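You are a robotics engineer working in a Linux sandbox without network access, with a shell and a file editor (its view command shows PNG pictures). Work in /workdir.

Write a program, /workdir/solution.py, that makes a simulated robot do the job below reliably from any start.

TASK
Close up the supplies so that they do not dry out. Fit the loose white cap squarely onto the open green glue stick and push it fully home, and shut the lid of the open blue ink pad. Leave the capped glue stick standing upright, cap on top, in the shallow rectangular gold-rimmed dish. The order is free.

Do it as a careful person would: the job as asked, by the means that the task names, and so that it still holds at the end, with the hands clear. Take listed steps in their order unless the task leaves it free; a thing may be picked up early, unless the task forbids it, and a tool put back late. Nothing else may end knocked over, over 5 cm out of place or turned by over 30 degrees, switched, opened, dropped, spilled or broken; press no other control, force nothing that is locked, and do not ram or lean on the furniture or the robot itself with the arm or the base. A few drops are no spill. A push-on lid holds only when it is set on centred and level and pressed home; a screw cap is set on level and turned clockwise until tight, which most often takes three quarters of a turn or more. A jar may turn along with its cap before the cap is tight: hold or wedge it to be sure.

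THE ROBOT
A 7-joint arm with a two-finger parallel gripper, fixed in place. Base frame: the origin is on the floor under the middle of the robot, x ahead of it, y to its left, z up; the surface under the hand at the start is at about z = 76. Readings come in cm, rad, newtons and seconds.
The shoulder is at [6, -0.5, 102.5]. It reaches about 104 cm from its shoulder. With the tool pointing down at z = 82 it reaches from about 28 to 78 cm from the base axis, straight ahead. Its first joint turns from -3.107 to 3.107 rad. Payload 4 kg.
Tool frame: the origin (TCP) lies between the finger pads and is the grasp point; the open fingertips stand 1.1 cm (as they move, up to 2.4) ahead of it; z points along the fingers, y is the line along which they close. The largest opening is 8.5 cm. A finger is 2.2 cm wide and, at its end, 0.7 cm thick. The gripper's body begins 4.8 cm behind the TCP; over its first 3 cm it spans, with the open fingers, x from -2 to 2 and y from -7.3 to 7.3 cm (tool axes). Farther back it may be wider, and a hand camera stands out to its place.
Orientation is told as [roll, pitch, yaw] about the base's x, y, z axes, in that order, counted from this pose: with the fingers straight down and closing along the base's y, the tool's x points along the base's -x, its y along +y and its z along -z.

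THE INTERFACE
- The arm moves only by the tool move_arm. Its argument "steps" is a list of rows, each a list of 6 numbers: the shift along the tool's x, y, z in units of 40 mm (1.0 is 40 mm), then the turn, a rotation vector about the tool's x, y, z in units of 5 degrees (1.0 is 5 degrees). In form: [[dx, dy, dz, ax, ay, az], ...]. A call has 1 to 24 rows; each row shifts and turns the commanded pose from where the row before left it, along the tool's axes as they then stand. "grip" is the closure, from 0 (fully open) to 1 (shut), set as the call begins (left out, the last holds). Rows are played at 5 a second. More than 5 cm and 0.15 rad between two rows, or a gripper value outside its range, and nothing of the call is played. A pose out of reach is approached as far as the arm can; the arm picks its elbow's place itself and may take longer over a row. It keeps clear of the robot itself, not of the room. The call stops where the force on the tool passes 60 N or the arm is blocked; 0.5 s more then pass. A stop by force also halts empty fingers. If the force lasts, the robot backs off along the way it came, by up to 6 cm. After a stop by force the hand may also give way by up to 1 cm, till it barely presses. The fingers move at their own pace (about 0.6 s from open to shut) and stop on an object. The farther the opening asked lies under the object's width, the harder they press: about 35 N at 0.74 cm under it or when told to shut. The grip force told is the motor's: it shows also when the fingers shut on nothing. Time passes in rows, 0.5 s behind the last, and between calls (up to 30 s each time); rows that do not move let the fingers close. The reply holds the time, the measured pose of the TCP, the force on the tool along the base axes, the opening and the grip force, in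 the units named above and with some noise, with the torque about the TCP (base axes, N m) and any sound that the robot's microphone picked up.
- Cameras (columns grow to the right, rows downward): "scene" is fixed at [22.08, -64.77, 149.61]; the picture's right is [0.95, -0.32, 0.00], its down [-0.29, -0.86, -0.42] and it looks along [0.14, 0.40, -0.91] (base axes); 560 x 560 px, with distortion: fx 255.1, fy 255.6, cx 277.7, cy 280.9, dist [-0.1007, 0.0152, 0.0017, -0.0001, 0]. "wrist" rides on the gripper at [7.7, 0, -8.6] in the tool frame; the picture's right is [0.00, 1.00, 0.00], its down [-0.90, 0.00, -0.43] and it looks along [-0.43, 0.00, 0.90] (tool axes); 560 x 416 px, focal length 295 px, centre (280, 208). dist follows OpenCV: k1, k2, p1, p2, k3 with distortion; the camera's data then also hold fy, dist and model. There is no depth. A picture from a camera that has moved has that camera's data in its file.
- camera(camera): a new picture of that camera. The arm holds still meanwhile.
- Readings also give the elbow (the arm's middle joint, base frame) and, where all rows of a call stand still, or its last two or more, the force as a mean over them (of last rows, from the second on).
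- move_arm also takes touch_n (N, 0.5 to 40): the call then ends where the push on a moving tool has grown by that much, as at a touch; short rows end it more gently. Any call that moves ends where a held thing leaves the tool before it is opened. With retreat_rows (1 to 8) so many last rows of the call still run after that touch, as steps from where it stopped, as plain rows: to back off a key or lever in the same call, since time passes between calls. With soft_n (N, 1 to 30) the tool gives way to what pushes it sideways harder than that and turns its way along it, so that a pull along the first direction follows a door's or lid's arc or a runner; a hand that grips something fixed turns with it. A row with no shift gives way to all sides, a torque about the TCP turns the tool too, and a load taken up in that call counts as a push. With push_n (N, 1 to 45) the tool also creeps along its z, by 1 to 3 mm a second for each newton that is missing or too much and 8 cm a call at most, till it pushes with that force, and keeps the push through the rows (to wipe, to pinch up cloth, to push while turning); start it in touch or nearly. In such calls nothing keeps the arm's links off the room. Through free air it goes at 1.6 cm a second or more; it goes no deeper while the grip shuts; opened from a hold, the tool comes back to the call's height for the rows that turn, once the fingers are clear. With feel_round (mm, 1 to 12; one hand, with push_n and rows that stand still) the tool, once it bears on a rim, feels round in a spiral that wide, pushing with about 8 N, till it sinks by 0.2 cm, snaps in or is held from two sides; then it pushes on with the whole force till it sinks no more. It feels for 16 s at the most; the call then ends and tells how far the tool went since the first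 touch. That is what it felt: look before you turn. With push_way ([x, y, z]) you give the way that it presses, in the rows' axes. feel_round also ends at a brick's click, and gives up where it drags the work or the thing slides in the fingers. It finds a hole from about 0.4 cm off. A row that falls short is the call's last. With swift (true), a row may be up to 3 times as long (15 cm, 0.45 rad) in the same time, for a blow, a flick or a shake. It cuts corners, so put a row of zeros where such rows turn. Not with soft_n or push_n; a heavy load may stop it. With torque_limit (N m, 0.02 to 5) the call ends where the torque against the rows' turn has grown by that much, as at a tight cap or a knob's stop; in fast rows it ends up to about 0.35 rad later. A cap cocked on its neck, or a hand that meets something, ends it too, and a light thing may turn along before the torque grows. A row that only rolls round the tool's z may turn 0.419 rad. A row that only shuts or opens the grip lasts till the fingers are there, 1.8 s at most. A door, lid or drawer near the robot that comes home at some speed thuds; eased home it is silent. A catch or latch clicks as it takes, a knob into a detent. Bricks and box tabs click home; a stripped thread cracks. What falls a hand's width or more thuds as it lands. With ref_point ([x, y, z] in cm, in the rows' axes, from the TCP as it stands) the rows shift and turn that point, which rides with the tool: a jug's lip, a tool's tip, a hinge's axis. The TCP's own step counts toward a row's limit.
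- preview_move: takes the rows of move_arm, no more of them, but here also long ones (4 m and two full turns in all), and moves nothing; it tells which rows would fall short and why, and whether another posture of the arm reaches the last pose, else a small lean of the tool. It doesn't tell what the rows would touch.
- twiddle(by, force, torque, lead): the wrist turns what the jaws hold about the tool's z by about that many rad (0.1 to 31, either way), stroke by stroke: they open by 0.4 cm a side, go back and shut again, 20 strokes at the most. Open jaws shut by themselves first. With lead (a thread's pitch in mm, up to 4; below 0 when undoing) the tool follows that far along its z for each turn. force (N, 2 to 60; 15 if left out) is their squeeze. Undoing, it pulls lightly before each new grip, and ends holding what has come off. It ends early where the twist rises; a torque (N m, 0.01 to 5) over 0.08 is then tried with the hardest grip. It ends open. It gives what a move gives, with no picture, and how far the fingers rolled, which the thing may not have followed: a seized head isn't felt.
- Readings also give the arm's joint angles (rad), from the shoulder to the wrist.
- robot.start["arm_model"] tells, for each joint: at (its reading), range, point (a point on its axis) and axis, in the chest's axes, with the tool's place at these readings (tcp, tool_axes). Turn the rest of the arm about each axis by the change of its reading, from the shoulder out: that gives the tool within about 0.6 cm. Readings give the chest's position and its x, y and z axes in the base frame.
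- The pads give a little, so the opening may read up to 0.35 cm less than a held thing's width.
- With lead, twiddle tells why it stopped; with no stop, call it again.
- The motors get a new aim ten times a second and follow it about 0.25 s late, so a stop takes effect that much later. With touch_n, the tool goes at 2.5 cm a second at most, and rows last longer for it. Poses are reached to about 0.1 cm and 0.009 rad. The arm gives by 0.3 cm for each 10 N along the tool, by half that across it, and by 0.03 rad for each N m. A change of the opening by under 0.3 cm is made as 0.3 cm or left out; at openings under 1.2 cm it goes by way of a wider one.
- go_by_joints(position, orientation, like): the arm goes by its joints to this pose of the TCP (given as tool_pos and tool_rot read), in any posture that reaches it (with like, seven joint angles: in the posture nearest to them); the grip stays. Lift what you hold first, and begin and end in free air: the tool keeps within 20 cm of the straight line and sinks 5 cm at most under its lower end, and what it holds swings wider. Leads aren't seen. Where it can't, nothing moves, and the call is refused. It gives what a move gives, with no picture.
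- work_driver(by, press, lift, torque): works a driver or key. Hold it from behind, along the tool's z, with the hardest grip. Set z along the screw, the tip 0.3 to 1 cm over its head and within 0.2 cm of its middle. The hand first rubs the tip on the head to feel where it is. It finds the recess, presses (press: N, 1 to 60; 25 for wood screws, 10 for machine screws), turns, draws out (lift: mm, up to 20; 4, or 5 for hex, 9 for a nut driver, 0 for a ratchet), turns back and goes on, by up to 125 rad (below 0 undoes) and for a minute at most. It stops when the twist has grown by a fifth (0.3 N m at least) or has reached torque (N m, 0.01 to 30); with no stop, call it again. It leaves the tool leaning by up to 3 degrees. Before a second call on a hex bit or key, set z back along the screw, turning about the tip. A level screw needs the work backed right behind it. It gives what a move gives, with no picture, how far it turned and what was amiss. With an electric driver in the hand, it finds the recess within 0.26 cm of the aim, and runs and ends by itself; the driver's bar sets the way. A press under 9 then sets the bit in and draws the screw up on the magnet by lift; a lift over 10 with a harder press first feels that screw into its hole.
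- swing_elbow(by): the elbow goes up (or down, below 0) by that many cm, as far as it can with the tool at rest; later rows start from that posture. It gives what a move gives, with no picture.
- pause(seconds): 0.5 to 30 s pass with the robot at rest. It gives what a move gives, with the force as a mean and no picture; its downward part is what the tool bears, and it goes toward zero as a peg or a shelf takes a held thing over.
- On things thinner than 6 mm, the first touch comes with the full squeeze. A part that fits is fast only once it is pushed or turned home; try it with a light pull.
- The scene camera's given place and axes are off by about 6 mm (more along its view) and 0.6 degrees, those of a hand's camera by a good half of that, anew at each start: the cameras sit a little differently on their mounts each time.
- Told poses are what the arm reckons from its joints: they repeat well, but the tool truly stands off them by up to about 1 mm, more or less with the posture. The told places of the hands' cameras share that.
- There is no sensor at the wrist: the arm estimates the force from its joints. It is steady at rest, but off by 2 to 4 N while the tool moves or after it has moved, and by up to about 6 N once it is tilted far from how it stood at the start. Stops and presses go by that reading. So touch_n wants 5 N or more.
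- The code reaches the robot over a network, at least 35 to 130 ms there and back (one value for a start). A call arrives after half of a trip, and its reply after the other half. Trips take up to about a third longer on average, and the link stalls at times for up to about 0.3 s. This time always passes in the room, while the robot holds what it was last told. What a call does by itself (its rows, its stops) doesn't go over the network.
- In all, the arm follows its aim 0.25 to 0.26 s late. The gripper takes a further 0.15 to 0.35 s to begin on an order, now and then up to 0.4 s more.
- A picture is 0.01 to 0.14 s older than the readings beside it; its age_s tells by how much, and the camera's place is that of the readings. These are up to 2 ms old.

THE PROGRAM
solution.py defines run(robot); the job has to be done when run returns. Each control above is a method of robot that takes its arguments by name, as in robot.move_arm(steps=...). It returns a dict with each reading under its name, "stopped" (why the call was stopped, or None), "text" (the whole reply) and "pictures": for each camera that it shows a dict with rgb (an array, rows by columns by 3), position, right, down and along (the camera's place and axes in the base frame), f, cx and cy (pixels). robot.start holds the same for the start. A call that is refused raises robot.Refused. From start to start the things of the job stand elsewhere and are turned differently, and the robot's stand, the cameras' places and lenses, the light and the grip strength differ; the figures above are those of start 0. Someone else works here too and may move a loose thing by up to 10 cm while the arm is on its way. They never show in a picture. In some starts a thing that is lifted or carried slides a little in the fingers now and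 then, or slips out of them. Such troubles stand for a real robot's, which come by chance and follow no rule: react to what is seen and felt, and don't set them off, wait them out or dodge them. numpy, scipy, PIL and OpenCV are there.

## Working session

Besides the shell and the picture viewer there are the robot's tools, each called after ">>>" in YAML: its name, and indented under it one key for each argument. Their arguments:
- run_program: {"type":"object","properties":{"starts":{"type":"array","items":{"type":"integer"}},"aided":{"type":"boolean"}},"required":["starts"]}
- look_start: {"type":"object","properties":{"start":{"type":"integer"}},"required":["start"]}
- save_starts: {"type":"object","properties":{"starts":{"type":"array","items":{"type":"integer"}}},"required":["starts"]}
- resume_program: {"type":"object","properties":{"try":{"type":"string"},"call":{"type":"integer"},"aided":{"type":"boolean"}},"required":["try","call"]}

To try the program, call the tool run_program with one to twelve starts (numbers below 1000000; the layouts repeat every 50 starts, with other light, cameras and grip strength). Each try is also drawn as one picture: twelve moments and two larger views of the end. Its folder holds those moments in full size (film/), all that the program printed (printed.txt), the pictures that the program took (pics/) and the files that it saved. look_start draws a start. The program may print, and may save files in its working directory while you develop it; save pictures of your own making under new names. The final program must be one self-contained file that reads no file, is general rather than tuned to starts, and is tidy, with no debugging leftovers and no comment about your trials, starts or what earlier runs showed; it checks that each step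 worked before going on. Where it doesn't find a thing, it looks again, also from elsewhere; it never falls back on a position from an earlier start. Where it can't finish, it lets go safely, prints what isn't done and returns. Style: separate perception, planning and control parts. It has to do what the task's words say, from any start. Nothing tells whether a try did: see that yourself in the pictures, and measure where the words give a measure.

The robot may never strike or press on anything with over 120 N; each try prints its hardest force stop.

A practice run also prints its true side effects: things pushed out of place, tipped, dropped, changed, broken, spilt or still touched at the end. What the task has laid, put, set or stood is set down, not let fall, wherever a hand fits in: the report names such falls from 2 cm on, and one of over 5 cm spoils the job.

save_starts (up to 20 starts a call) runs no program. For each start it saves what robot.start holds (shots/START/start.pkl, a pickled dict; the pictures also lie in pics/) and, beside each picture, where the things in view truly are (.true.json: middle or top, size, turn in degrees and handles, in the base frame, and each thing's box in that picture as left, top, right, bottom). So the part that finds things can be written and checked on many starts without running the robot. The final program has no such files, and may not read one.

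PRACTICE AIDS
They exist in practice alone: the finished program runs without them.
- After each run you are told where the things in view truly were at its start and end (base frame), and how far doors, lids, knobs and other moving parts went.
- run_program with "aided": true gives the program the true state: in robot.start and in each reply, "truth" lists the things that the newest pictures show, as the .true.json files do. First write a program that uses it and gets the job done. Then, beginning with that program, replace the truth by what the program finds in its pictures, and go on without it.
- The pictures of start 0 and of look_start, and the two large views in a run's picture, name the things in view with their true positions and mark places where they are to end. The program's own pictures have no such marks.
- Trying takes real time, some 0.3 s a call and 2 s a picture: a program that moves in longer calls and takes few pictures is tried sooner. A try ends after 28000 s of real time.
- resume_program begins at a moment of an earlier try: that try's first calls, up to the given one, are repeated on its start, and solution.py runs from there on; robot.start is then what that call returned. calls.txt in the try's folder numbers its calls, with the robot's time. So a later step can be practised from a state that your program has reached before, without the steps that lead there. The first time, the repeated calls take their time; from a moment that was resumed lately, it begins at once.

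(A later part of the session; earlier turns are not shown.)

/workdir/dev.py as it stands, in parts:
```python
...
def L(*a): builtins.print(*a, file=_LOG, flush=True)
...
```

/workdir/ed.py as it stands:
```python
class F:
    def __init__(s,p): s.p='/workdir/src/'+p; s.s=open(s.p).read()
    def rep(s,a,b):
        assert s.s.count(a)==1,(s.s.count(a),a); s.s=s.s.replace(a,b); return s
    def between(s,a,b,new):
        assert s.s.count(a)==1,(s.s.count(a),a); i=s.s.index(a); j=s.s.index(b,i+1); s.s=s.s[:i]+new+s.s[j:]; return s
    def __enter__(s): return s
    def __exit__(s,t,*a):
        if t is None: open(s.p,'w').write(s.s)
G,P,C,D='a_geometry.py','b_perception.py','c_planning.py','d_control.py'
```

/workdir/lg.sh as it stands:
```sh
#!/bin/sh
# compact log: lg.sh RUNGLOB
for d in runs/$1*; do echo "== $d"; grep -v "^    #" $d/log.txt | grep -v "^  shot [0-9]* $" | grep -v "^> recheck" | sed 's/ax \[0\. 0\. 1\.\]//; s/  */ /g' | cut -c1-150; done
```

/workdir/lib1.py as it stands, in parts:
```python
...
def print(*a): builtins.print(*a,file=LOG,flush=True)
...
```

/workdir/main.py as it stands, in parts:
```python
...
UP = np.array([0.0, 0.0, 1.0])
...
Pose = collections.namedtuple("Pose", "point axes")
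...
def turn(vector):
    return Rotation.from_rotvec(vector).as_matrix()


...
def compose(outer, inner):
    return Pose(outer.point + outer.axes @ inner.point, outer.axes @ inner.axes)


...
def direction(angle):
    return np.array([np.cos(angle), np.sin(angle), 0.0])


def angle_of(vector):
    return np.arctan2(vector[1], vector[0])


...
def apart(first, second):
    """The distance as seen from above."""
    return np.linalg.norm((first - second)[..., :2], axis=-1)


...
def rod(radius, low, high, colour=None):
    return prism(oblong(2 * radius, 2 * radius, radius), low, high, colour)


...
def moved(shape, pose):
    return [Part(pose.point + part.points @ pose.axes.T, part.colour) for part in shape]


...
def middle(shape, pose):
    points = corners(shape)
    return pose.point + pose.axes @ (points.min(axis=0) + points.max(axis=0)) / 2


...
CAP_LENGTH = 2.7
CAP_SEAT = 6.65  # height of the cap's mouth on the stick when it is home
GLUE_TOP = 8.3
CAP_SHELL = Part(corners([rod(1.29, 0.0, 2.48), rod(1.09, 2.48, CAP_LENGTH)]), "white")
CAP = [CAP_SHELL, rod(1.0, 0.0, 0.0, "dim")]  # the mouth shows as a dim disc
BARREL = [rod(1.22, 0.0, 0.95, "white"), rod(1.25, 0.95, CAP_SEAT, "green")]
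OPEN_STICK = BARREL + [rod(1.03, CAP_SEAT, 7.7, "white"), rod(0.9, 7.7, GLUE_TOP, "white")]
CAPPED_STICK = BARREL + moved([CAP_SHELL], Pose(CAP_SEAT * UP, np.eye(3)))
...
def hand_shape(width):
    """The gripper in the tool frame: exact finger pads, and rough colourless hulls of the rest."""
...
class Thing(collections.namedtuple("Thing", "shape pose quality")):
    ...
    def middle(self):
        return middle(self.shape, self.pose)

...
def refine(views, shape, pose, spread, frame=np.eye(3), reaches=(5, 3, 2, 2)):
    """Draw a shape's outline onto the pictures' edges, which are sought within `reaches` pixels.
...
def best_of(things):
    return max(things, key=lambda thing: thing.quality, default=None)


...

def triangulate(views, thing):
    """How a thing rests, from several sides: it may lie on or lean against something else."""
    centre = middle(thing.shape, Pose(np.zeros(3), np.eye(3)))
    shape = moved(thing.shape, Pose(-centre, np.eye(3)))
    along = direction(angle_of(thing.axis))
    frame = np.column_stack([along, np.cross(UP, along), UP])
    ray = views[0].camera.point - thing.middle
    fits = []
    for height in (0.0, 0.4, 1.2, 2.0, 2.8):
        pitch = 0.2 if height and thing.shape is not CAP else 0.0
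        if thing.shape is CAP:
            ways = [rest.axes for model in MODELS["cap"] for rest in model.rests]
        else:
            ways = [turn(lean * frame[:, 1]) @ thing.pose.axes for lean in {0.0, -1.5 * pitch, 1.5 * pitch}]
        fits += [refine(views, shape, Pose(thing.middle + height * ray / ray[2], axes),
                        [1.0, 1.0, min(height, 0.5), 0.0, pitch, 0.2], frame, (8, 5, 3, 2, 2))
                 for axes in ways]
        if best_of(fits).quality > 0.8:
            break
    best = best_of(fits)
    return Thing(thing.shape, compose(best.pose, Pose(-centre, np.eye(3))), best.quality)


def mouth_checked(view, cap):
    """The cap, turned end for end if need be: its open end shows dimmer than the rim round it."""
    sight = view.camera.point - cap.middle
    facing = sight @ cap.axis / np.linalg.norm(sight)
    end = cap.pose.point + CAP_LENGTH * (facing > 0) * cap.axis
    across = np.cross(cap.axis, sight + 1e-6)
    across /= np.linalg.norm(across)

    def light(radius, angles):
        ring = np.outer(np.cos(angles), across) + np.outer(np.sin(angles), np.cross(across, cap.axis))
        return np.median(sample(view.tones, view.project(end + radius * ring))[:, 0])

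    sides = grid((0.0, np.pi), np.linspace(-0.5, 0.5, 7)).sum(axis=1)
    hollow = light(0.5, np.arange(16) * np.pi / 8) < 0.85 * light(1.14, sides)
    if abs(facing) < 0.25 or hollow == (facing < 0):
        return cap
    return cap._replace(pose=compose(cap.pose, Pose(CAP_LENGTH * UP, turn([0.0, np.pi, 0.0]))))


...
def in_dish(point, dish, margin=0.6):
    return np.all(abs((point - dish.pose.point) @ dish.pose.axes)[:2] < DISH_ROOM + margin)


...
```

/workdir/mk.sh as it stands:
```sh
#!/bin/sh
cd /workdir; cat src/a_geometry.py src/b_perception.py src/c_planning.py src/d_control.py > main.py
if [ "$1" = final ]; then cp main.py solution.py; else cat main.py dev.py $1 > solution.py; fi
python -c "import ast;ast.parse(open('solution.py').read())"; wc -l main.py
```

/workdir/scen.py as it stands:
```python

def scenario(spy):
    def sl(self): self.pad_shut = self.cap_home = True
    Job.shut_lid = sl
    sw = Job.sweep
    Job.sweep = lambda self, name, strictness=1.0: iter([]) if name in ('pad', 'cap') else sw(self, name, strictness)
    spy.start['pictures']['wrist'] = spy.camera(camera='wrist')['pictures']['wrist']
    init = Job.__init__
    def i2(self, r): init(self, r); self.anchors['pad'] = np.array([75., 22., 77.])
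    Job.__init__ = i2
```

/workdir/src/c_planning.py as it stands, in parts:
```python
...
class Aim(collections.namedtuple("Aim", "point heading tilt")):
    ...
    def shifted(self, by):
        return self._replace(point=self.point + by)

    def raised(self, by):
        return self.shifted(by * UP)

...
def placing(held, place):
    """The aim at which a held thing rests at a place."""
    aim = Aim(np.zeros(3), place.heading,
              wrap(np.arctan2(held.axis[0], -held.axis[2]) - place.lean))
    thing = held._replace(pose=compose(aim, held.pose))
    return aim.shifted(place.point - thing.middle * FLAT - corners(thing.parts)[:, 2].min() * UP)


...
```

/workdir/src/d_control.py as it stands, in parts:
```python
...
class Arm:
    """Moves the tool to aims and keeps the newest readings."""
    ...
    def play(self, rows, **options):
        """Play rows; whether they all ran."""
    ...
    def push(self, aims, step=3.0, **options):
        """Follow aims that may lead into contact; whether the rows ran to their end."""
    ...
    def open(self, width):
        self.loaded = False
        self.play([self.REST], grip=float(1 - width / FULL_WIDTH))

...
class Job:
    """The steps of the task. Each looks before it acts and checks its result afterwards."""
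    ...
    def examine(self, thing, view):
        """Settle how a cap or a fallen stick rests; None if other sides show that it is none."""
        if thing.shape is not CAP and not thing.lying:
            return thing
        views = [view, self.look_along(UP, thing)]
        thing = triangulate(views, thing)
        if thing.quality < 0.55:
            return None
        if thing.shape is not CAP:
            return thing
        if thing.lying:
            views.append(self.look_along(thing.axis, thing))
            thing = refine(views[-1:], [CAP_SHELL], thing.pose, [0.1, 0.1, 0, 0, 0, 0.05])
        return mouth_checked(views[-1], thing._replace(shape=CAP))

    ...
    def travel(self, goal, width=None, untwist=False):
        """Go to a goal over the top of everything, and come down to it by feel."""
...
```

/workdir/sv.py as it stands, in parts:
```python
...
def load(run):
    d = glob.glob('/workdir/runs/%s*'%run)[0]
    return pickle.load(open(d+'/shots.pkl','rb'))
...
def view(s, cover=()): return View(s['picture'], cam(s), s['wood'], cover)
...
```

```bash
cd /workdir; sed -i "s/self.anchors\['pad'\] = np.array(\[75., 22., 77.\])/self.anchors.update(pad=np.array([75., 22., 77.]), cap=np.array([61., 18, 77]), stick=np.array([34., 19, 80]))/" scen.py; ./mk.sh scen.py; ./lg.sh 027 | head -30
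```

```text
1597 main.py
== runs/027_start34
> survey
 note dish dish q0.54 mid [ 85.86 -35.88 77.95] TRUE [85.7, -35.9, 77.1] tilt 0
 note stick open q0.53 mid [ 85.54 -32.27 77.27] ax [ 1. -0.07 0. ] TRUE [85.4, -32.4, 77.9] tilt 90
> locate stick
> examine
 note stick capped q0.79 mid [ 85.83 -32.25 78.24] ax [ 0.99 -0.08 -0.07] TRUE [85.4, -32.4, 77.9] tilt 90
> stand_up stick
> rake stick
> locate stick
> examine
 note stick capped q0.73 mid [ 84.1 -34.45 77.74] ax [-0.82 0.56 0.08] TRUE [85.0, -35.1, 77.9] tilt 90
> stand_up stick
> pick stick
 note stick capped q0.51 mid [ 84.09 -34.49 77.74] ax [-0.82 0.57 0.08] TRUE [85.0, -35.1, 77.9] tilt 90
 note stick capped q0.41 mid [ 84.07 -34.49 77.74] ax [-0.81 0.57 0.08] TRUE [85.0, -35.1, 77.9] tilt 90
< stand_up raised Setback('there is no clear way to set the stick down')
> free_hand
> lower_onto
 shot 11 held capped q0.52 mid [ 84.19 -34.68 80.26] ax [-0.82 0.57 -0.04] SLID TRUE [85.0, -35.2, 80.1] tilt 91
 shot 12 held capped q0.51 mid [ 83.97 -34.51 80.38] ax [-0.81 0.57 0.08] TRUE [84.7, -35.1, 80.1] tilt 98
< lower_onto True
> let_go
> locate stick
> examine
 note stick capped q0.84 mid [ 85.43 -34.9 77.87] ax [ 0.82 -0.57 0. ] TRUE [85.0, -34.6, 77.9] tilt 90
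> stand_up stick
> pick stick
 note stick capped q0.73 mid [ 85.45 -34.91 77.87] ax [ 0.82 -0.57 0. ] TRUE [85.0, -34.6, 77.9] tilt 90
 note stick capped q0.79 mid [ 85.41 -34.88 77.87] ax [ 0.82 -0.57 0. ] TRUE [85.0, -34.6, 77.9] tilt 90
```

>>> resume_program:
  try: "025_start34"
  call: 99
  aided: true

```text
start 34: the program ran to its end; ended at 478 s after 123 calls; force stops 0; side effects: none; picture: runs/028_start34/film.png
truly, at the start (base frame, cm): glue stick middle [33.7, 19.3, 80.1], turned 126.0 degrees; blue ink pad lid middle [75.0, 16.3, 80.5], turned to 110.1 degrees (shut 0.0, open 150.0); gold-rimmed dish middle [85.7, -35.9, 77.1], turned 180.0 degrees; memories stamp middle [45.0, -18.0, 77.5], turned 175.0 degrees; white chipboard tag middle [44.0, -6.0, 76.1], turned 171.0 degrees; hello stamp middle [55.0, -18.0, 77.5], turned -176.0 degrees; crepe glue eraser middle [33.0, -15.0, 76.5], turned -168.0 degrees; brown chipboard tag middle [54.0, -6.0, 76.1], turned -173.0 degrees; red ink pad lid middle [39.0, -29.9, 77.6], turned to -0.0 degrees (shut 0.0, open 150.0); red ink pad middle [39.0, -30.0, 76.7], turned 180.0 degrees; red marker cap middle [64.5, -2.0, 76.8], turned 166.0 degrees; pencil middle [66.0, -18.0, 76.4], turned -92.0 degrees; red marker middle [65.9, 3.1, 76.8], turned 166.0 degrees; gold button middle [74.8, -8.7, 76.8], turned -61.0 degrees
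truly, at the end (base frame, cm): glue stick middle [86.6, -34.5, 80.8], turned -35.0 degrees; blue ink pad lid middle [75.1, 22.1, 77.6], turned to -0.0 degrees (shut 0.0, open 150.0); gold-rimmed dish middle [85.7, -35.9, 77.1], turned 180.0 degrees; ball-tipped scoring stylus middle [67.1, -36.0, 76.4], turned 68.0 degrees; glue stick cap middle [86.6, -34.5, 84.6], turned 35.0 degrees; pencil middle [66.0, -18.0, 76.4], turned -92.0 degrees; camper card middle [81.7, -24.7, 76.6], its own corners [[85.8, -19.8, 76.5], [78.2, -19.3, 76.7], [77.6, -29.5, 76.5], [85.1, -30.0, 76.4]], 100% lying open; card with little trees middle [82.2, -25.4, 76.5], its own corners [[86.1, -20.4, 76.4], [78.5, -20.3, 76.6], [78.4, -30.4, 76.3], [86.0, -30.5, 76.3]], 100% lying open; peach striped card middle [83.1, -25.2, 76.3], its own corners [[86.8, -20.0, 76.3], [79.3, -20.1, 76.6], [79.4, -30.3, 76.3], [86.9, -30.2, 76.3]], 100% lying open; gold diamond charm middle [83.0, -35.4, 76.8], turned -157.0 degrees; width stop middle [86.5, -27.3, 78.0], slid to 0.06 (shut 0.0, open 9.0); hello stamp middle [55.0, -18.0, 77.5], turned -176.0 degrees; black offcut middle [81.9, -15.6, 76.6], its own corners [[84.7, -10.8, 76.4], [76.4, -14.5, 76.3], [79.1, -20.5, 76.5], [87.4, -16.8, 76.5]], 100% lying open; gold aeroplane middle [86.2, -38.6, 76.8], turned -161.0 degrees; clear charm box middle [77.2, -6.5, 77.6], turned 168.0 degrees; bead cup middle [68.0, -53.0, 79.3], turned 180.0 degrees
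truly, parts that move: blue ink pad lid turns from 0 (shut) to 150 (open) degrees: 110.1 at the start, -0 to 110.1 on the way, -0 at the end; red ink pad lid turns from 0 (shut) to 150 (open) degrees: -0 at the start, -0 to -0 on the way, -0 at the end; width stop slides from 0 (shut) to 90 (open) mm: 0 at the start, 0 to 0.6 on the way, 0.6 at the end; spray cleaner trigger turns from 0 (shut) to 20 (open) degrees: -0 at the start, -0 to -0 on the way, -0 at the end; daylight lamp switch rocker turns from -7 (shut) to 7 (open) degrees: 7 at the start, 7 to 7 on the way, 7 at the end; middle left embellishment cabinet drawer slides from 0 (shut) to 125 (open) mm: 0 at the start, 0 to 0 on the way, 0 at the end; bottom left embellishment cabinet drawer slides from 0 (shut) to 125 (open) mm: 0 at the start, 0 to 0 on the way, 0 at the end; top middle embellishment cabinet drawer slides from 0 (shut) to 125 (open) mm: 0 at the start, 0 to 0 on the way, 0 at the end
Done.
t=478 calls=123 pics=27 cpu=78
```

```bash
cd /workdir; export OMP_NUM_THREADS=1; ./lg.sh 028 | grep "note stick\|^> [sr]" | head -12; cat > x.py <<'E'
from sv import *
import re
from multiprocessing import Pool
def work(d):
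    out=[]
    try: log=open(d+'/log.txt').read()
    except: return out
    ms=list(re.finditer(r'> examine\n(?:    .*\n)*  shot (\d+) \n  note stick (\w+) q([\d.]+) mid \[(.*?)\] ax \[(.*?)\] TRUE (.*?) tilt (\d+)',log))
    if not ms: return out
    S=pickle.load(open(d+'/shots.pkl','rb'))
    for m in ms[:5]:
        i=int(m[1]); vs=[view(s,moved(hand_shape(s['width']),Pose(*s['tool']))) for s in S[i-1:i+1]]
        mid=np.array(m[4].split(),float); ax=np.array(m[5].split(),float); ax/=np.linalg.norm(ax)
        T=S[i]['truth']; ts=np.array(T['glue stick']['centre']); tc=np.array(T['glue stick cap']['centre'])
        if apart(mid,ts)>3 or abs(ax[2])>.9: continue
        shape=CAPPED_STICK if m[2]=='capped' else OPEN_STICK
        y=np.cross(UP,ax); y/=np.linalg.norm(y); R=np.column_stack([np.cross(y,ax),y,ax])
        pose=Pose(mid-R@middle(shape,Pose(np.zeros(3),np.eye(3))),R)
        along=direction(angle_of(ax)); frame=np.column_stack([along,np.cross(UP,along),UP])
        res=[]
        for sh in (CAPPED_STICK,OPEN_STICK):
            for flip in (0,1):
                p=compose(pose,Pose(7.6*UP,turn([0,np.pi,0]))) if flip else pose
                t=refine(vs,sh,p,[.3,.1,.1,0,.01,.01],frame,(3,2,2))
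                ends=[refine(vs,[pt for pt in sh if pt.colour=='white'],t.pose,[.01,0,0,0,0,0],frame,(2,)).quality]
                res.append('%.2f/%.2f'%(t.quality,ends[0]))
        out.append('%s %d %s dir %+.1f err %s %s'%(d[5:],i,m[2],(tc-ts)@ax if 3.5<np.linalg.norm(tc-ts)<4.2 else 0,(mid-.55*ax*(m[2]=='capped')-ts).round(1),res))
    return out
ds=[d for d in sorted(glob.glob('runs/0*')) if d>'runs/018' and '024' not in d and '022_start16' not in d]
for o in Pool(2).map(work,ds,1):
    for l in o: print(l)
E
timeout 500 python -u x.py
```

```text
> survey
 note stick open q0.54 mid [ 85.46 -32.32 77.27] ax [ 1. -0.08 0. ] TRUE [85.4, -32.4, 77.9] tilt 90
 note stick capped q0.79 mid [ 85.94 -32.33 77.87] ax [ 1. -0.06 0. ] TRUE [85.4, -32.4, 77.9] tilt 90
> stand_up stick
> rake stick
 note stick capped q0.83 mid [ 85.13 -35.29 77.87] ax [ 0.86 -0.51 0. ] TRUE [84.7, -35.0, 77.9] tilt 90
> stand_up stick
 note stick capped q0.74 mid [ 85.2 -35.28 77.87] ax [ 0.86 -0.51 0. ] TRUE [84.7, -35.0, 77.9] tilt 90
 note stick capped q0.80 mid [ 85.14 -35.27 77.87] ax [ 0.86 -0.51 0. ] TRUE [84.7, -35.0, 77.9] tilt 90
 note stick capped q0.88 mid [63.86 16.01 77.27] ax [ 0.27 -0.96 0. ] TRUE [63.7, 16.4, 77.3] tilt 90
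> stand_up stick
 note stick capped q0.79 mid [63.86 15.96 77.27] ax [ 0.26 -0.96 0. ] TRUE [63.7, 16.4, 77.3] tilt 90
020_start12 48 capped dir +3.8 err [-0.1  0.  -0.2] ['0.91/0.84', '0.68/0.44', '0.67/0.39', '0.65/0.36']
020_start12 53 capped dir +3.9 err [ 0.  -0.  -0.1] ['0.88/0.84', '0.60/0.39', '0.65/0.45', '0.67/0.53']
020_start12 63 capped dir +3.8 err [ 0.  0. -0.] ['0.89/0.89', '0.62/0.43', '0.66/0.50', '0.69/0.54']
020_start12 67 capped dir +3.8 err [-0.1  0.  -0. ] ['0.88/0.75', '0.63/0.37', '0.64/0.33', '0.62/0.37']
020_start12 72 capped dir +3.8 err [ 0.1  0.  -0. ] ['0.89/0.86', '0.61/0.43', '0.69/0.55', '0.68/0.54']
020_start13 21 capped dir +3.8 err [ 0.  -0.1 -0.1] ['0.91/0.84', '0.64/0.46', '0.64/0.43', '0.68/0.48']
020_start37 35 capped dir +3.8 err [-0.  -0.1 -0.2] ['0.89/0.78', '0.66/0.39', '0.64/0.35', '0.67/0.37']
020_start37 41 capped dir +3.9 err [ 0.1 -0.  -0. ] ['0.88/0.85', '0.61/0.42', '0.66/0.50', '0.67/0.52']
021_start21 103 capped dir +3.8 err [-0.1  0.1 -0.1] ['0.89/0.78', '0.64/0.41', '0.64/0.38', '0.61/0.41']
021_start21 107 capped dir +3.8 err [-0.1  0.1 -0. ] ['0.88/0.75', '0.61/0.40', '0.65/0.34', '0.62/0.35']
021_start21 112 capped dir +3.9 err [-0.   0.1 -0. ] ['0.89/0.85', '0.60/0.41', '0.67/0.54', '0.68/0.53']
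021_start21 190 open dir +0.0 err [-0.8 -0.  -0. ] ['0.59/0.31', '0.62/0.38', '0.63/0.32', '0.85/0.70']
021_start21 195 open dir +0.0 err [ 0.  0. -0.] ['0.62/0.45', '0.59/0.33', '0.81/0.73', '0.61/0.35']
025_start27 21 capped dir +3.8 err [-0.1 -0.1 -0.3] ['0.75/0.59', '0.56/0.31', '0.58/0.29', '0.56/0.26']
025_start28 23 capped dir +3.8 err [-0.1  0.1 -0.1] ['0.87/0.76', '0.65/0.43', '0.63/0.39', '0.64/0.32']
025_start28 28 capped dir +3.8 err [-0.   0.1 -0. ] ['0.86/0.75', '0.60/0.38', '0.67/0.42', '0.64/0.48']
025_start31 23 capped dir +3.8 err [-0.  0. -0.] ['0.83/0.70', '0.63/0.34', '0.62/0.27', '0.64/0.35']
025_start31 28 capped dir +3.8 err [ 0.1  0.1 -0. ] ['0.86/0.77', '0.65/0.45', '0.63/0.43', '0.62/0.44']
025_start32 22 capped dir +3.8 err [ 0.2  0.  -0.1] ['0.87/0.75', '0.67/0.46', '0.71/0.48', '0.64/0.39']
025_start32 28 capped dir +3.8 err [-0.   0.2 -0. ] ['0.87/0.82', '0.62/0.44', '0.67/0.49', '0.67/0.49']
025_start33 28 open dir +3.9 err [ 0.  0. -0.] ['0.87/0.79', '0.62/0.40', '0.70/0.55', '0.69/0.49']
025_start33 32 capped dir +3.8 err [ 0.1  0.  -0. ] ['0.87/0.82', '0.63/0.48', '0.70/0.58', '0.69/0.51']
025_start34 23 capped dir +3.7 err [ 0.   0.1 -0.5] ['0.78/0.71', '0.61/0.31', '0.58/0.33', '0.61/0.29']
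025_start34 29 capped dir +3.8 err [-0.2  0.2  0.5] ['0.82/0.69', '0.63/0.42', '0.65/0.32', '0.67/0.42']
025_start34 33 capped dir -3.9 err [-0.  -0.4 -0.3] ['0.52/0.38', '0.71/0.71', '0.49/0.39', '0.56/0.45']
025_start34 37 capped dir +3.9 err [ 0.  -0.  -0.1] ['0.79/0.74', '0.54/0.32', '0.62/0.43', '0.57/0.39']
025_start34 41 capped dir +3.9 err [ 0.  -0.  -0.1] ['0.82/0.78', '0.54/0.35', '0.61/0.46', '0.61/0.44']
027_start34 6 capped dir +3.8 err [-0.1  0.2  0.4] ['0.78/0.64', '0.63/0.39', '0.61/0.26', '0.60/0.37']
027_start34 8 capped dir -3.8 err [-0.4  0.3 -0.2] ['0.71/0.49', '0.85/0.73', '0.71/0.40', '0.68/0.41']
027_start34 14 capped dir +3.8 err [-0.  0. -0.] ['0.84/0.66', '0.66/0.39', '0.61/0.27', '0.68/0.43']
027_start34 19 capped dir +3.9 err [ 0. -0. -0.] ['0.86/0.66', '0.66/0.38', '0.64/0.28', '0.66/0.40']
027_start34 24 capped dir +3.9 err [-0.  0. -0.] ['0.85/0.67', '0.65/0.39', '0.62/0.26', '0.66/0.36']
028_start34 6 capped dir +3.8 err [-0.   0.1 -0. ] ['0.79/0.58', '0.62/0.42', '0.61/0.20', '0.56/0.26']
028_start34 8 capped dir +3.9 err [-0. -0. -0.] ['0.83/0.63', '0.62/0.32', '0.60/0.22', '0.67/0.40']
028_start34 13 capped dir +3.8 err [ 0.   0.1 -0. ] ['0.89/0.83', '0.58/0.38', '0.63/0.41', '0.64/0.43']
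```

```bash
cd /workdir; cat > e.py <<'E'
from ed import *
with F(P) as f:
    f.rep('''def triangulate(views, thing):''','''def level_frame(axis):
    along = direction(angle_of(axis))
    return np.column_stack([along, np.cross(UP, along), UP])


def reversed_pose(pose, length):
    """A pose turned end for end within the first `length` along its z."""
    return compose(pose, Pose(length * UP, turn([0.0, np.pi, 0.0])))


def triangulate(views, thing):''')
    f.rep('''    along = direction(angle_of(thing.axis))
    frame = np.column_stack([along, np.cross(UP, along), UP])
''','''    frame = level_frame(thing.axis)
''')
    f.rep('''def mouth_checked(view, cap):''','''def ends_checked(views, stick):
    """The lying stick, open or capped and either way round, whichever its outline shows."""
    poses = stick.pose, reversed_pose(stick.pose, KNOB_LENGTH + CAP_SEAT)
    return best_of(refine(views, shape, pose, [0.3, 0.1, 0.1, 0.0, 0.0, 0.01], level_frame(stick.axis), (3, 2, 2))
                   for shape in (OPEN_STICK, CAPPED_STICK) for pose in poses)


def mouth_checked(view, cap):''')
    f.rep("cap._replace(pose=compose(cap.pose, Pose(CAP_LENGTH * UP, turn([0.0, np.pi, 0.0]))))","cap._replace(pose=reversed_pose(cap.pose, CAP_LENGTH))")
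with F(G) as f:
    f.rep('''GLUE_TOP = 8.3
''','''GLUE_TOP = 8.3
KNOB_LENGTH = 0.95
''')
    f.rep('rod(1.22, 0.0, 0.95, "white"), rod(1.25, 0.95, CAP_SEAT, "green")','rod(1.22, 0.0, KNOB_LENGTH, "white"), rod(1.25, KNOB_LENGTH, CAP_SEAT, "green")')
with F(D) as f:
    f.rep('''        if thing.quality < 0.55:
            return None
        if thing.shape is not CAP:
            return thing
        if thing.lying:''','''        if thing.shape is not CAP:
            thing = ends_checked(views, thing)
            return thing if thing.quality > 0.62 else None
        if thing.quality < 0.55:
            return None
        if thing.lying:''')
E
python e.py; cat > sc_dish.py <<'E'

# ---- practice scenario: let the stick fall over the dish ----
def scenario(spy):
    rng = np.random.default_rng(int(spy.start['pictures']['wrist']['rgb'].sum()))
    state = dict(done=False)
    f = Job.lower_onto
    def g(self, place):
        if not state['done'] and self.held_name == 'stick' and 'dish' in self.seen and in_dish(place.point, self.seen['dish']):
            state['done'] = True
            aim = placing(self.held, place).raised(rng.uniform(4, 6)); back = rng.uniform(1, 9) * direction(aim.heading + rng.uniform(-.8, .8))
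            self.travel(aim.shifted(-back)); L('DROP')
            rows = self.arm.rows([aim._replace(tilt=aim.tilt - .2)], 2.5, .12)
            self.arm.play(rows, grip=0.6); self.arm.play([Arm.REST] * 3, grip=0.8); self.arm.target = self.arm.pose; self.arm.push([])
        return f(self, place)
    Job.lower_onto = g
E
./mk.sh sc_dish.py
```

```text
1615 main.py
```

>>> run_program:
  starts: [36,38,39,45,46,48]
  aided: true

```text
start 36: the program ran to its end; ended at 296 s after 152 calls; force stops 0; side effects: charm box was pushed out of place; picture: runs/029_start36/film.png
truly, at the start (base frame, cm): glue stick middle [51.3, -12.7, 80.1], turned 179.0 degrees; blue ink pad lid middle [64.6, -41.5, 80.5], turned to 110.1 degrees (shut 0.0, open 150.0); gold-rimmed dish middle [35.2, -85.9, 77.1], turned 135.0 degrees; glue stick cap middle [55.9, -30.4, 77.3], turned 135.0 degrees
truly, at the end (base frame, cm): glue stick middle [34.5, -87.3, 80.8], turned 88.0 degrees; blue ink pad lid middle [68.7, -37.4, 77.6], turned to -0.0 degrees (shut 0.0, open 150.0); gold-rimmed dish middle [35.2, -85.9, 77.1], turned 135.0 degrees; ball-tipped scoring stylus middle [22.0, -72.9, 76.4], turned 23.0 degrees; glue stick cap middle [34.5, -87.3, 84.6], turned 61.0 degrees; pencil middle [33.9, -59.4, 76.4], turned -137.0 degrees; camper card middle [40.4, -75.2, 76.6], its own corners [[46.7, -74.7, 76.5], [41.7, -69.0, 76.7], [34.0, -75.7, 76.5], [39.0, -81.4, 76.4]], 100% lying open; card with little trees middle [40.2, -76.1, 76.5], its own corners [[46.5, -75.2, 76.4], [41.2, -69.8, 76.6], [33.9, -76.9, 76.3], [39.2, -82.4, 76.3]], 100% lying open; peach striped card middle [41.0, -76.6, 76.3], its own corners [[47.3, -75.6, 76.3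], [41.8, -70.3, 76.6], [34.7, -77.5, 76.3], [40.1, -82.9, 76.3]], 100% lying open; gold diamond charm middle [35.8, -82.7, 76.8], turned 160.0 degrees; width stop middle [41.8, -80.4, 78.0], slid to 0.0 (shut 0.0, open 9.0); hello stamp middle [26.2, -51.6, 77.5], turned 139.0 degrees; black offcut middle [46.9, -69.0, 76.6], its own corners [[52.3, -67.5, 76.4], [43.8, -64.3, 76.3], [41.4, -70.4, 76.5], [50.0, -73.7, 76.5]], 100% lying open; gold aeroplane middle [38.0, -86.2, 76.8], turned 157.0 degrees; trimmer rail middle [54.1, -67.2, 77.8], turned to -0.0 degrees (shut 0.0, open 100.0); bead cup middle [10.6, -85.6, 79.3], turned 135.0 degrees
truly, parts that move: blue ink pad lid turns from 0 (shut) to 150 (open) degrees: 110.1 at the start, -0 to 110.1 on the way, -0 at the end; red ink pad lid turns from 0 (shut) to 150 (open) degrees: -0 at the start, -0 to -0 on the way, -0 at the end; trimmer rail turns from 0 (shut) to 100 (open) degrees: -0 at the start, -0 to -0 on the way, -0 at the end; width stop slides from 0 (shut) to 90 (open) mm: 0 at the start, 0 to 0 on the way, 0 at the end
Setback: the hand met something on its way.
Done.
t=296 calls=152 pics=31 cpu=60

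start 38: the program ran to its end; ended at 428 s after 214 calls; force stops 0; side effects: none; picture: runs/029_start38/film.png
truly, at the start (base frame, cm): glue stick middle [34.5, -32.2, 80.1], turned 171.0 degrees; blue ink pad lid middle [64.6, -41.5, 80.5], turned to 110.1 degrees (shut 0.0, open 150.0); gold-rimmed dish middle [35.2, -85.9, 77.1], turned 135.0 degrees; glue stick cap middle [55.9, -30.4, 77.3], turned 135.0 degrees
truly, at the end (base frame, cm): glue stick middle [33.5, -86.7, 80.8], turned -163.0 degrees; blue ink pad lid middle [68.8, -37.4, 77.6], turned to -0.0 degrees (shut 0.0, open 150.0); gold-rimmed dish middle [35.2, -85.9, 77.1], turned 135.0 degrees; ball-tipped scoring stylus middle [21.6, -73.0, 76.4], turned 24.0 degrees; glue stick cap middle [33.5, -86.7, 84.6], turned 144.0 degrees; pencil middle [33.9, -59.4, 76.4], turned -137.0 degrees; camper card middle [40.4, -75.2, 76.6], its own corners [[46.7, -74.7, 76.5], [41.7, -69.0, 76.7], [34.0, -75.7, 76.5], [39.0, -81.4, 76.4]], 100% lying open; card with little trees middle [40.2, -76.1, 76.5], its own corners [[46.5, -75.2, 76.4], [41.2, -69.8, 76.6], [33.9, -76.9, 76.3], [39.2, -82.4, 76.3]], 100% lying open; peach striped card middle [41.0, -76.6, 76.3], its own corners [[47.3, -75.6, 76.3], [41.8, -70.3, 76.6], [34.7, -77.5, 76.3], [40.1, -82.9, 76.3]], 100% lying open; gold diamond charm middle [37.5, -82.1, 76.8], turned 161.0 degrees; width stop middle [41.8, -80.4, 78.0], slid to 0.0 (shut 0.0, open 9.0); hello stamp middle [26.2, -51.6, 77.5], turned 139.0 degrees; black offcut middle [46.9, -69.0, 76.6], its own corners [[52.3, -67.5, 76.4], [43.8, -64.3, 76.3], [41.4, -70.4, 76.5], [50.0, -73.7, 76.5]], 100% lying open; gold aeroplane middle [37.8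, -86.5, 76.8], turned 159.0 degrees; clear charm box middle [50.0, -59.1, 77.6], turned 123.0 degrees; gold button middle [50.0, -59.4, 76.8], turned -123.0 degrees
truly, parts that move: blue ink pad lid turns from 0 (shut) to 150 (open) degrees: 110.1 at the start, -0 to 110.1 on the way, -0 at the end; red ink pad lid turns from 0 (shut) to 150 (open) degrees: -0 at the start, -0 to -0 on the way, -0 at the end; trimmer rail turns from 0 (shut) to 100 (open) degrees: -0 at the start, -0 to -0 on the way, -0 at the end; width stop slides from 0 (shut) to 90 (open) mm: 0 at the start, 0 to 0 on the way, 0 at the end
Setback: what was held has slipped out.
Setback: what was held has slipped out.
Done.
t=428 calls=214 pics=45 cpu=73

start 39: the program ran to its end; ended at 381 s after 190 calls; force stops 0; side effects: none; picture: runs/029_start39/film.png
truly, at the start (base frame, cm): glue stick middle [34.6, 5.1, 80.1], turned 80.0 degrees; blue ink pad lid middle [75.0, 16.3, 80.5], turned to 110.1 degrees (shut 0.0, open 150.0); gold-rimmed dish middle [85.7, -35.9, 77.1], turned 180.0 degrees; glue stick cap middle [61.0, 18.0, 77.3], turned 180.0 degrees; white chipboard tag middle [44.0, -6.0, 76.1], turned 171.0 degrees; brown chipboard tag middle [54.0, -6.0, 76.1], turned -173.0 degrees; red marker middle [65.9, 3.1, 76.8], turned 166.0 degrees; red marker cap middle [64.5, -2.0, 76.8], turned 166.0 degrees; memories stamp middle [45.0, -18.0, 77.5], turned 175.0 degrees; crepe glue eraser middle [33.0, -15.0, 76.5], turned -168.0 degrees
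truly, at the end (base frame, cm): glue stick middle [85.3, -37.5, 80.8], turned 48.0 degrees; blue ink pad lid middle [75.1, 22.1, 77.6], turned to -0.0 degrees (shut 0.0, open 150.0); gold-rimmed dish middle [85.7, -35.9, 77.1], turned 180.0 degrees; ball-tipped scoring stylus middle [67.1, -36.0, 76.4], turned 68.0 degrees; glue stick cap middle [85.3, -37.5, 84.6], turned 140.0 degrees; pencil middle [67.2, -18.1, 76.4], turned -94.0 degrees; camper card middle [81.7, -24.7, 76.6], its own corners [[85.8, -19.8, 76.5], [78.2, -19.3, 76.7], [77.6, -29.5, 76.5], [85.1, -30.0, 76.4]], 100% lying open; card with little trees middle [82.2, -25.4, 76.5], its own corners [[86.1, -20.3, 76.4], [78.5, -20.3, 76.6], [78.4, -30.4, 76.3], [86.0, -30.5, 76.3]], 100% lying open; peach striped card middle [83.1, -25.2, 76.3], its own corners [[86.8, -20.0, 76.3], [79.3, -20.1, 76.6], [79.4, -30.3, 76.3], [86.9, -30.2, 76.3]], 100% lying open; gold diamond charm middle [83.8, -33.2, 76.8], turned -155.0 degrees; width stop middle [86.4, -27.3, 78.0], slid to 0.0 (shut 0.0, open 9.0); hello stamp middle [55.0, -18.0, 77.5], turned -176.0 degrees; black offcut middle [81.9, -15.6, 76.6], its own corners [[84.7, -10.7, 76.4], [76.4, -14.5, 76.3], [79.1, -20.5, 76.5], [87.4, -16.8, 76.5]], 100% lying open; gold aeroplane middle [87.8, -34.2, 76.8], turned -158.0 degrees; bead cup middle [68.0, -53.0, 79.3], turned 180.0 degrees; clear charm box middle [77.2, -6.5, 77.6], turned 168.0 degrees
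truly, parts that move: blue ink pad lid turns from 0 (shut) to 150 (open) degrees: 110.1 at the start, -0 to 110.1 on the way, -0 at the end; red ink pad lid turns from 0 (shut) to 150 (open) degrees: -0 at the start, -0 to -0 on the way, -0 at the end; spray cleaner trigger turns from 0 (shut) to 20 (open) degrees: -0 at the start, -0 to -0 on the way, -0 at the end; daylight lamp switch rocker turns from -7 (shut) to 7 (open) degrees: 7 at the start, 7 to 7 on the way, 7 at the end; middle left embellishment cabinet drawer slides from 0 (shut) to 125 (open) mm: 0 at the start, 0 to 0 on the way, 0 at the end; bottom left embellishment cabinet drawer slides from 0 (shut) to 125 (open) mm: 0 at the start, 0 to 0 on the way, 0 at the end; top middle embellishment cabinet drawer slides from 0 (shut) to 125 (open) mm: 0 at the start, 0 to 0 on the way, 0 at the end; middle middle embellishment cabinet drawer slides from 0 (shut) to 125 (open) mm: 0 at the start, 0 to 0 on the way, 0 at the end
Setback: what was held has slipped out.
Done.
t=381 calls=190 pics=40 cpu=86

start 45: the program ran to its end; ended at 514 s after 274 calls; force stops 0; side effects: none; picture: runs/029_start45/film.png
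truly, at the start (base frame, cm): glue stick middle [50.8, 30.0, 80.1], turned -51.0 degrees; blue ink pad lid middle [75.0, 16.3, 80.5], turned to 110.1 degrees (shut 0.0, open 150.0); gold-rimmed dish middle [85.7, -35.9, 77.1], turned 180.0 degrees; glue stick cap middle [61.0, 18.0, 77.3], turned 180.0 degrees
truly, at the end (base frame, cm): glue stick middle [87.1, -37.7, 80.8], turned 75.0 degrees; blue ink pad lid middle [75.1, 22.1, 77.6], turned to -0.0 degrees (shut 0.0, open 150.0); gold-rimmed dish middle [87.1, -36.3, 77.1], turned -180.0 degrees; glue stick cap middle [87.1, -37.7, 84.6], turned -38.0 degrees; width stop middle [86.4, -27.3, 78.0], slid to 0.0 (shut 0.0, open 9.0); camper card middle [81.7, -24.7, 76.6], its own corners [[85.8, -19.8, 76.5], [78.2, -19.3, 76.7], [77.6, -29.5, 76.5], [85.1, -30.0, 76.4]], 100% lying open; card with little trees middle [82.2, -25.4, 76.5], its own corners [[86.1, -20.4, 76.4], [78.5, -20.3, 76.6], [78.4, -30.4, 76.3], [86.0, -30.5, 76.3]], 100% lying open; peach striped card middle [83.1, -25.2, 76.3], its own corners [[86.8, -20.0, 76.3], [79.3, -20.1, 76.6], [79.4, -30.3, 76.3], [86.9, -30.2, 76.3]], 100% lying open; black offcut middle [81.9, -15.6, 76.6], its own corners [[84.7, -10.7, 76.4], [76.4, -14.5, 76.3], [79.1, -20.5, 76.5], [87.4, -16.8, 76.5]], 100% lying open; gold diamond charm middle [85.2, -33.6, 76.8], turned -155.0 degrees; trimmer rail middle [85.8, -9.3, 77.8], turned to -0.0 degrees (shut 0.0, open 100.0); gold aeroplane middle [89.2, -34.5, 76.8], turned -158.0 degrees; paper trimmer middle [91.4, -11.9, 77.4], turned 168.0 degrees; pencil middle [66.0, -18.0, 76.4], turned -92.0 degrees; clear charm box middle [77.2, -6.5, 77.6], turned 168.0 degrees; ball-tipped scoring stylus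 middle [67.1, -36.0, 76.4], turned 68.0 degrees
truly, parts that move: blue ink pad lid turns from 0 (shut) to 150 (open) degrees: 110.1 at the start, -0 to 110.1 on the way, -0 at the end; red ink pad lid turns from 0 (shut) to 150 (open) degrees: -0 at the start, -0 to -0 on the way, -0 at the end; spray cleaner trigger turns from 0 (shut) to 20 (open) degrees: -0 at the start, -0 to -0 on the way, -0 at the end; bottom left embellishment cabinet drawer slides from 0 (shut) to 125 (open) mm: 0 at the start, 0 to 0 on the way, 0 at the end; daylight lamp switch rocker turns from -7 (shut) to 7 (open) degrees: 7 at the start, 7 to 7 on the way, 7 at the end; trimmer rail turns from 0 (shut) to 100 (open) degrees: -0 at the start, -0 to -0 on the way, -0 at the end; width stop slides from 0 (shut) to 90 (open) mm: 0 at the start, 0 to 0 on the way, 0 at the end; swing-out ruler turns from 0 (shut) to 90 (open) degrees: 0 at the start, 0 to 0 on the way, 0 at the end
Setback: what was held has slipped out.
Setback: the fingers met something on their way to the stick.
Done.
t=514 calls=274 pics=61 cpu=115

start 46: the program ran to its end; ended at 381 s after 184 calls; force stops 0; side effects: none; picture: runs/029_start46/film.png
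truly, at the start (base frame, cm): glue stick middle [45.4, 3.7, 80.1], turned 169.0 degrees; blue ink pad lid middle [75.0, 16.3, 80.5], turned to 110.1 degrees (shut 0.0, open 150.0); gold-rimmed dish middle [85.7, -35.9, 77.1], turned 180.0 degrees; memories stamp middle [45.0, -18.0, 77.5], turned 175.0 degrees; red ink pad lid middle [39.0, -29.9, 77.6], turned to -0.0 degrees (shut 0.0, open 150.0); crepe glue eraser middle [33.0, -15.0, 76.5], turned -168.0 degrees; hello stamp middle [55.0, -18.0, 77.5], turned -176.0 degrees; red ink pad middle [39.0, -30.0, 76.7], turned 180.0 degrees; white chipboard tag middle [44.0, -6.0, 76.1], turned 171.0 degrees; brown chipboard tag middle [54.0, -6.0, 76.1], turned -173.0 degrees; spray cleaner trigger middle [28.5, -54.3, 98.5], turned to -0.0 degrees (shut 0.0, open 20.0); pencil middle [66.0, -18.0, 76.4], turned -92.0 degrees; red marker cap middle [64.5, -2.0, 76.8], turned 166.0 degrees; spray cleaner middle [32.0, -53.0, 89.5], turned 20.0 degrees; daylight lamp switch rocker middle [36.0, -61.0, 106.3], turned to 7.0 degrees (shut -7.0, open 7.0); ball-tipped scoring stylus middle [67.1, -36.0, 76.4], turned 68.0 degrees
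truly, at the end (base frame, cm): glue stick middle [86.0, -37.0, 80.8], turned -21.0 degrees; blue ink pad lid middle [75.1, 22.1, 77.6], turned to -0.0 degrees (shut 0.0, open 150.0); gold-rimmed dish middle [85.5, -35.9, 77.1], turned 179.0 degrees; ball-tipped scoring stylus middle [67.1, -36.0, 76.4], turned 68.0 degrees; glue stick cap middle [86.0, -37.0, 84.6], turned -23.0 degrees; pencil middle [66.0, -18.0, 76.4], turned -92.0 degrees; camper card middle [81.7, -24.7, 76.6], its own corners [[85.8, -19.8, 76.5], [78.2, -19.3, 76.7], [77.6, -29.5, 76.5], [85.1, -30.0, 76.4]], 100% lying open; card with little trees middle [82.2, -25.4, 76.5], its own corners [[86.1, -20.3, 76.4], [78.5, -20.3, 76.6], [78.4, -30.4, 76.3], [86.0, -30.5, 76.3]], 100% lying open; gold diamond charm middle [83.3, -32.1, 76.8], turned -146.0 degrees; peach striped card middle [83.1, -25.2, 76.3], its own corners [[86.8, -20.0, 76.3], [79.3, -20.1, 76.6], [79.4, -30.3, 76.3], [86.9, -30.2, 76.3]], 100% lying open; width stop middle [86.4, -27.3, 78.0], slid to 0.0 (shut 0.0, open 9.0); hello stamp middle [55.0, -18.0, 77.5], turned -176.0 degrees; black offcut middle [81.9, -15.6, 76.6], its own corners [[84.7, -10.7, 76.4], [76.4, -14.5, 76.3], [79.1, -20.5, 76.5], [87.4, -16.8, 76.5]], 100% lying open; gold button middle [74.8, -8.7, 76.8], turned -61.0 degrees; gold aeroplane middle [90.8, -35.6, 76.8], turned -118.0 degrees; bead cup middle [68.0, -53.0, 79.3], turned 180.0 degrees
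truly, parts that move: blue ink pad lid turns from 0 (shut) to 150 (open) degrees: 110.1 at the start, -0 to 110.1 on the way, -0 at the end; red ink pad lid turns from 0 (shut) to 150 (open) degrees: -0 at the start, -0 to -0 on the way, -0 at the end; spray cleaner trigger turns from 0 (shut) to 20 (open) degrees: -0 at the start, -0 to -0 on the way, -0 at the end; daylight lamp switch rocker turns from -7 (shut) to 7 (open) degrees: 7 at the start, 7 to 7 on the way, 7 at the end; middle left embellishment cabinet drawer slides from 0 (shut) to 125 (open) mm: 0 at the start, 0 to 0 on the way, 0 at the end; bottom left embellishment cabinet drawer slides from 0 (shut) to 125 (open) mm: 0 at the start, 0 to 0 on the way, 0 at the end; trimmer rail turns from 0 (shut) to 100 (open) degrees: -0 at the start, -0 to -0 on the way, -0 at the end; width stop slides from 0 (shut) to 90 (open) mm: 0 at the start, 0 to 0 on the way, 0 at the end
Setback: what was held has slipped out.
Done.
t=381 calls=184 pics=37 cpu=88

start 48: the program ran to its end; ended at 622 s after 300 calls; force stops 0; side effects: glue stick was let fall 4 cm into its place; picture: runs/029_start48/film.png
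truly, at the start (base frame, cm): glue stick middle [40.2, 22.5, 80.1], turned -53.0 degrees; blue ink pad lid middle [75.0, 16.3, 80.5], turned to 110.1 degrees (shut 0.0, open 150.0); gold-rimmed dish middle [85.7, -35.9, 77.1], turned 180.0 degrees; glue stick cap middle [61.0, 18.0, 77.3], turned 180.0 degrees; blue ink pad middle [75.0, 22.0, 76.7], turned 180.0 degrees; red marker middle [65.9, 3.1, 76.8], turned 166.0 degrees
truly, at the end (base frame, cm): glue stick middle [86.2, -40.1, 80.8], turned 123.0 degrees; blue ink pad lid middle [75.1, 22.1, 77.6], turned to -0.0 degrees (shut 0.0, open 150.0); gold-rimmed dish middle [86.6, -38.8, 77.1], turned -179.0 degrees; ball-tipped scoring stylus middle [67.7, -36.2, 76.4], turned 87.0 degrees; glue stick cap middle [86.2, -40.1, 84.6], turned 10.0 degrees; camper card middle [81.7, -24.7, 76.6], its own corners [[85.8, -19.8, 76.5], [78.2, -19.3, 76.7], [77.6, -29.5, 76.5], [85.1, -30.0, 76.4]], 100% lying open; card with little trees middle [82.2, -25.4, 76.5], its own corners [[86.1, -20.4, 76.4], [78.5, -20.3, 76.6], [78.4, -30.4, 76.3], [86.0, -30.5, 76.3]], 100% lying open; peach striped card middle [83.1, -25.2, 76.3], its own corners [[86.8, -20.0, 76.3], [79.3, -20.1, 76.6], [79.4, -30.3, 76.3], [86.9, -30.3, 76.3]], 100% lying open; gold diamond charm middle [84.8, -34.5, 76.8], turned 128.0 degrees; width stop middle [86.4, -27.3, 78.0], slid to 0.0 (shut 0.0, open 9.0); pencil middle [66.0, -18.0, 76.4], turned -92.0 degrees; gold aeroplane middle [88.7, -36.9, 76.8], turned -157.0 degrees; black offcut middle [81.9, -15.6, 76.6], its own corners [[84.7, -10.8, 76.4], [76.4, -14.5, 76.3], [79.1, -20.5, 76.5], [87.4, -16.8, 76.5]], 100% lying open; hello stamp middle [55.0, -18.0, 77.5], turned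 -176.0 degrees; bead cup middle [68.0, -53.0, 79.3], turned 180.0 degrees; small white bowl middle [57.0, -52.0, 78.1], turned 180.0 degrees
truly, parts that move: blue ink pad lid turns from 0 (shut) to 150 (open) degrees: 110.1 at the start, -0 to 110.1 on the way, -0 at the end; red ink pad lid turns from 0 (shut) to 150 (open) degrees: -0 at the start, -0 to -0 on the way, -0 at the end; spray cleaner trigger turns from 0 (shut) to 20 (open) degrees: -0 at the start, -0 to -0 on the way, -0 at the end; daylight lamp switch rocker turns from -7 (shut) to 7 (open) degrees: 7 at the start, 7 to 7 on the way, 7 at the end; middle left embellishment cabinet drawer slides from 0 (shut) to 125 (open) mm: 0 at the start, 0 to 0 on the way, 0 at the end; bottom middle embellishment cabinet drawer slides from 0 (shut) to 125 (open) mm: 0 at the start, 0 to 0 on the way, 0 at the end; bottom left embellishment cabinet drawer slides from 0 (shut) to 125 (open) mm: 0 at the start, 0 to 0 on the way, 0 at the end; trimmer rail turns from 0 (shut) to 100 (open) degrees: -0 at the start, -0 to -0 on the way, -0 at the end
Setback: what was held has slipped out.
Setback: what was held has slipped out.
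Done.
t=622 calls=300 pics=55 cpu=133
```

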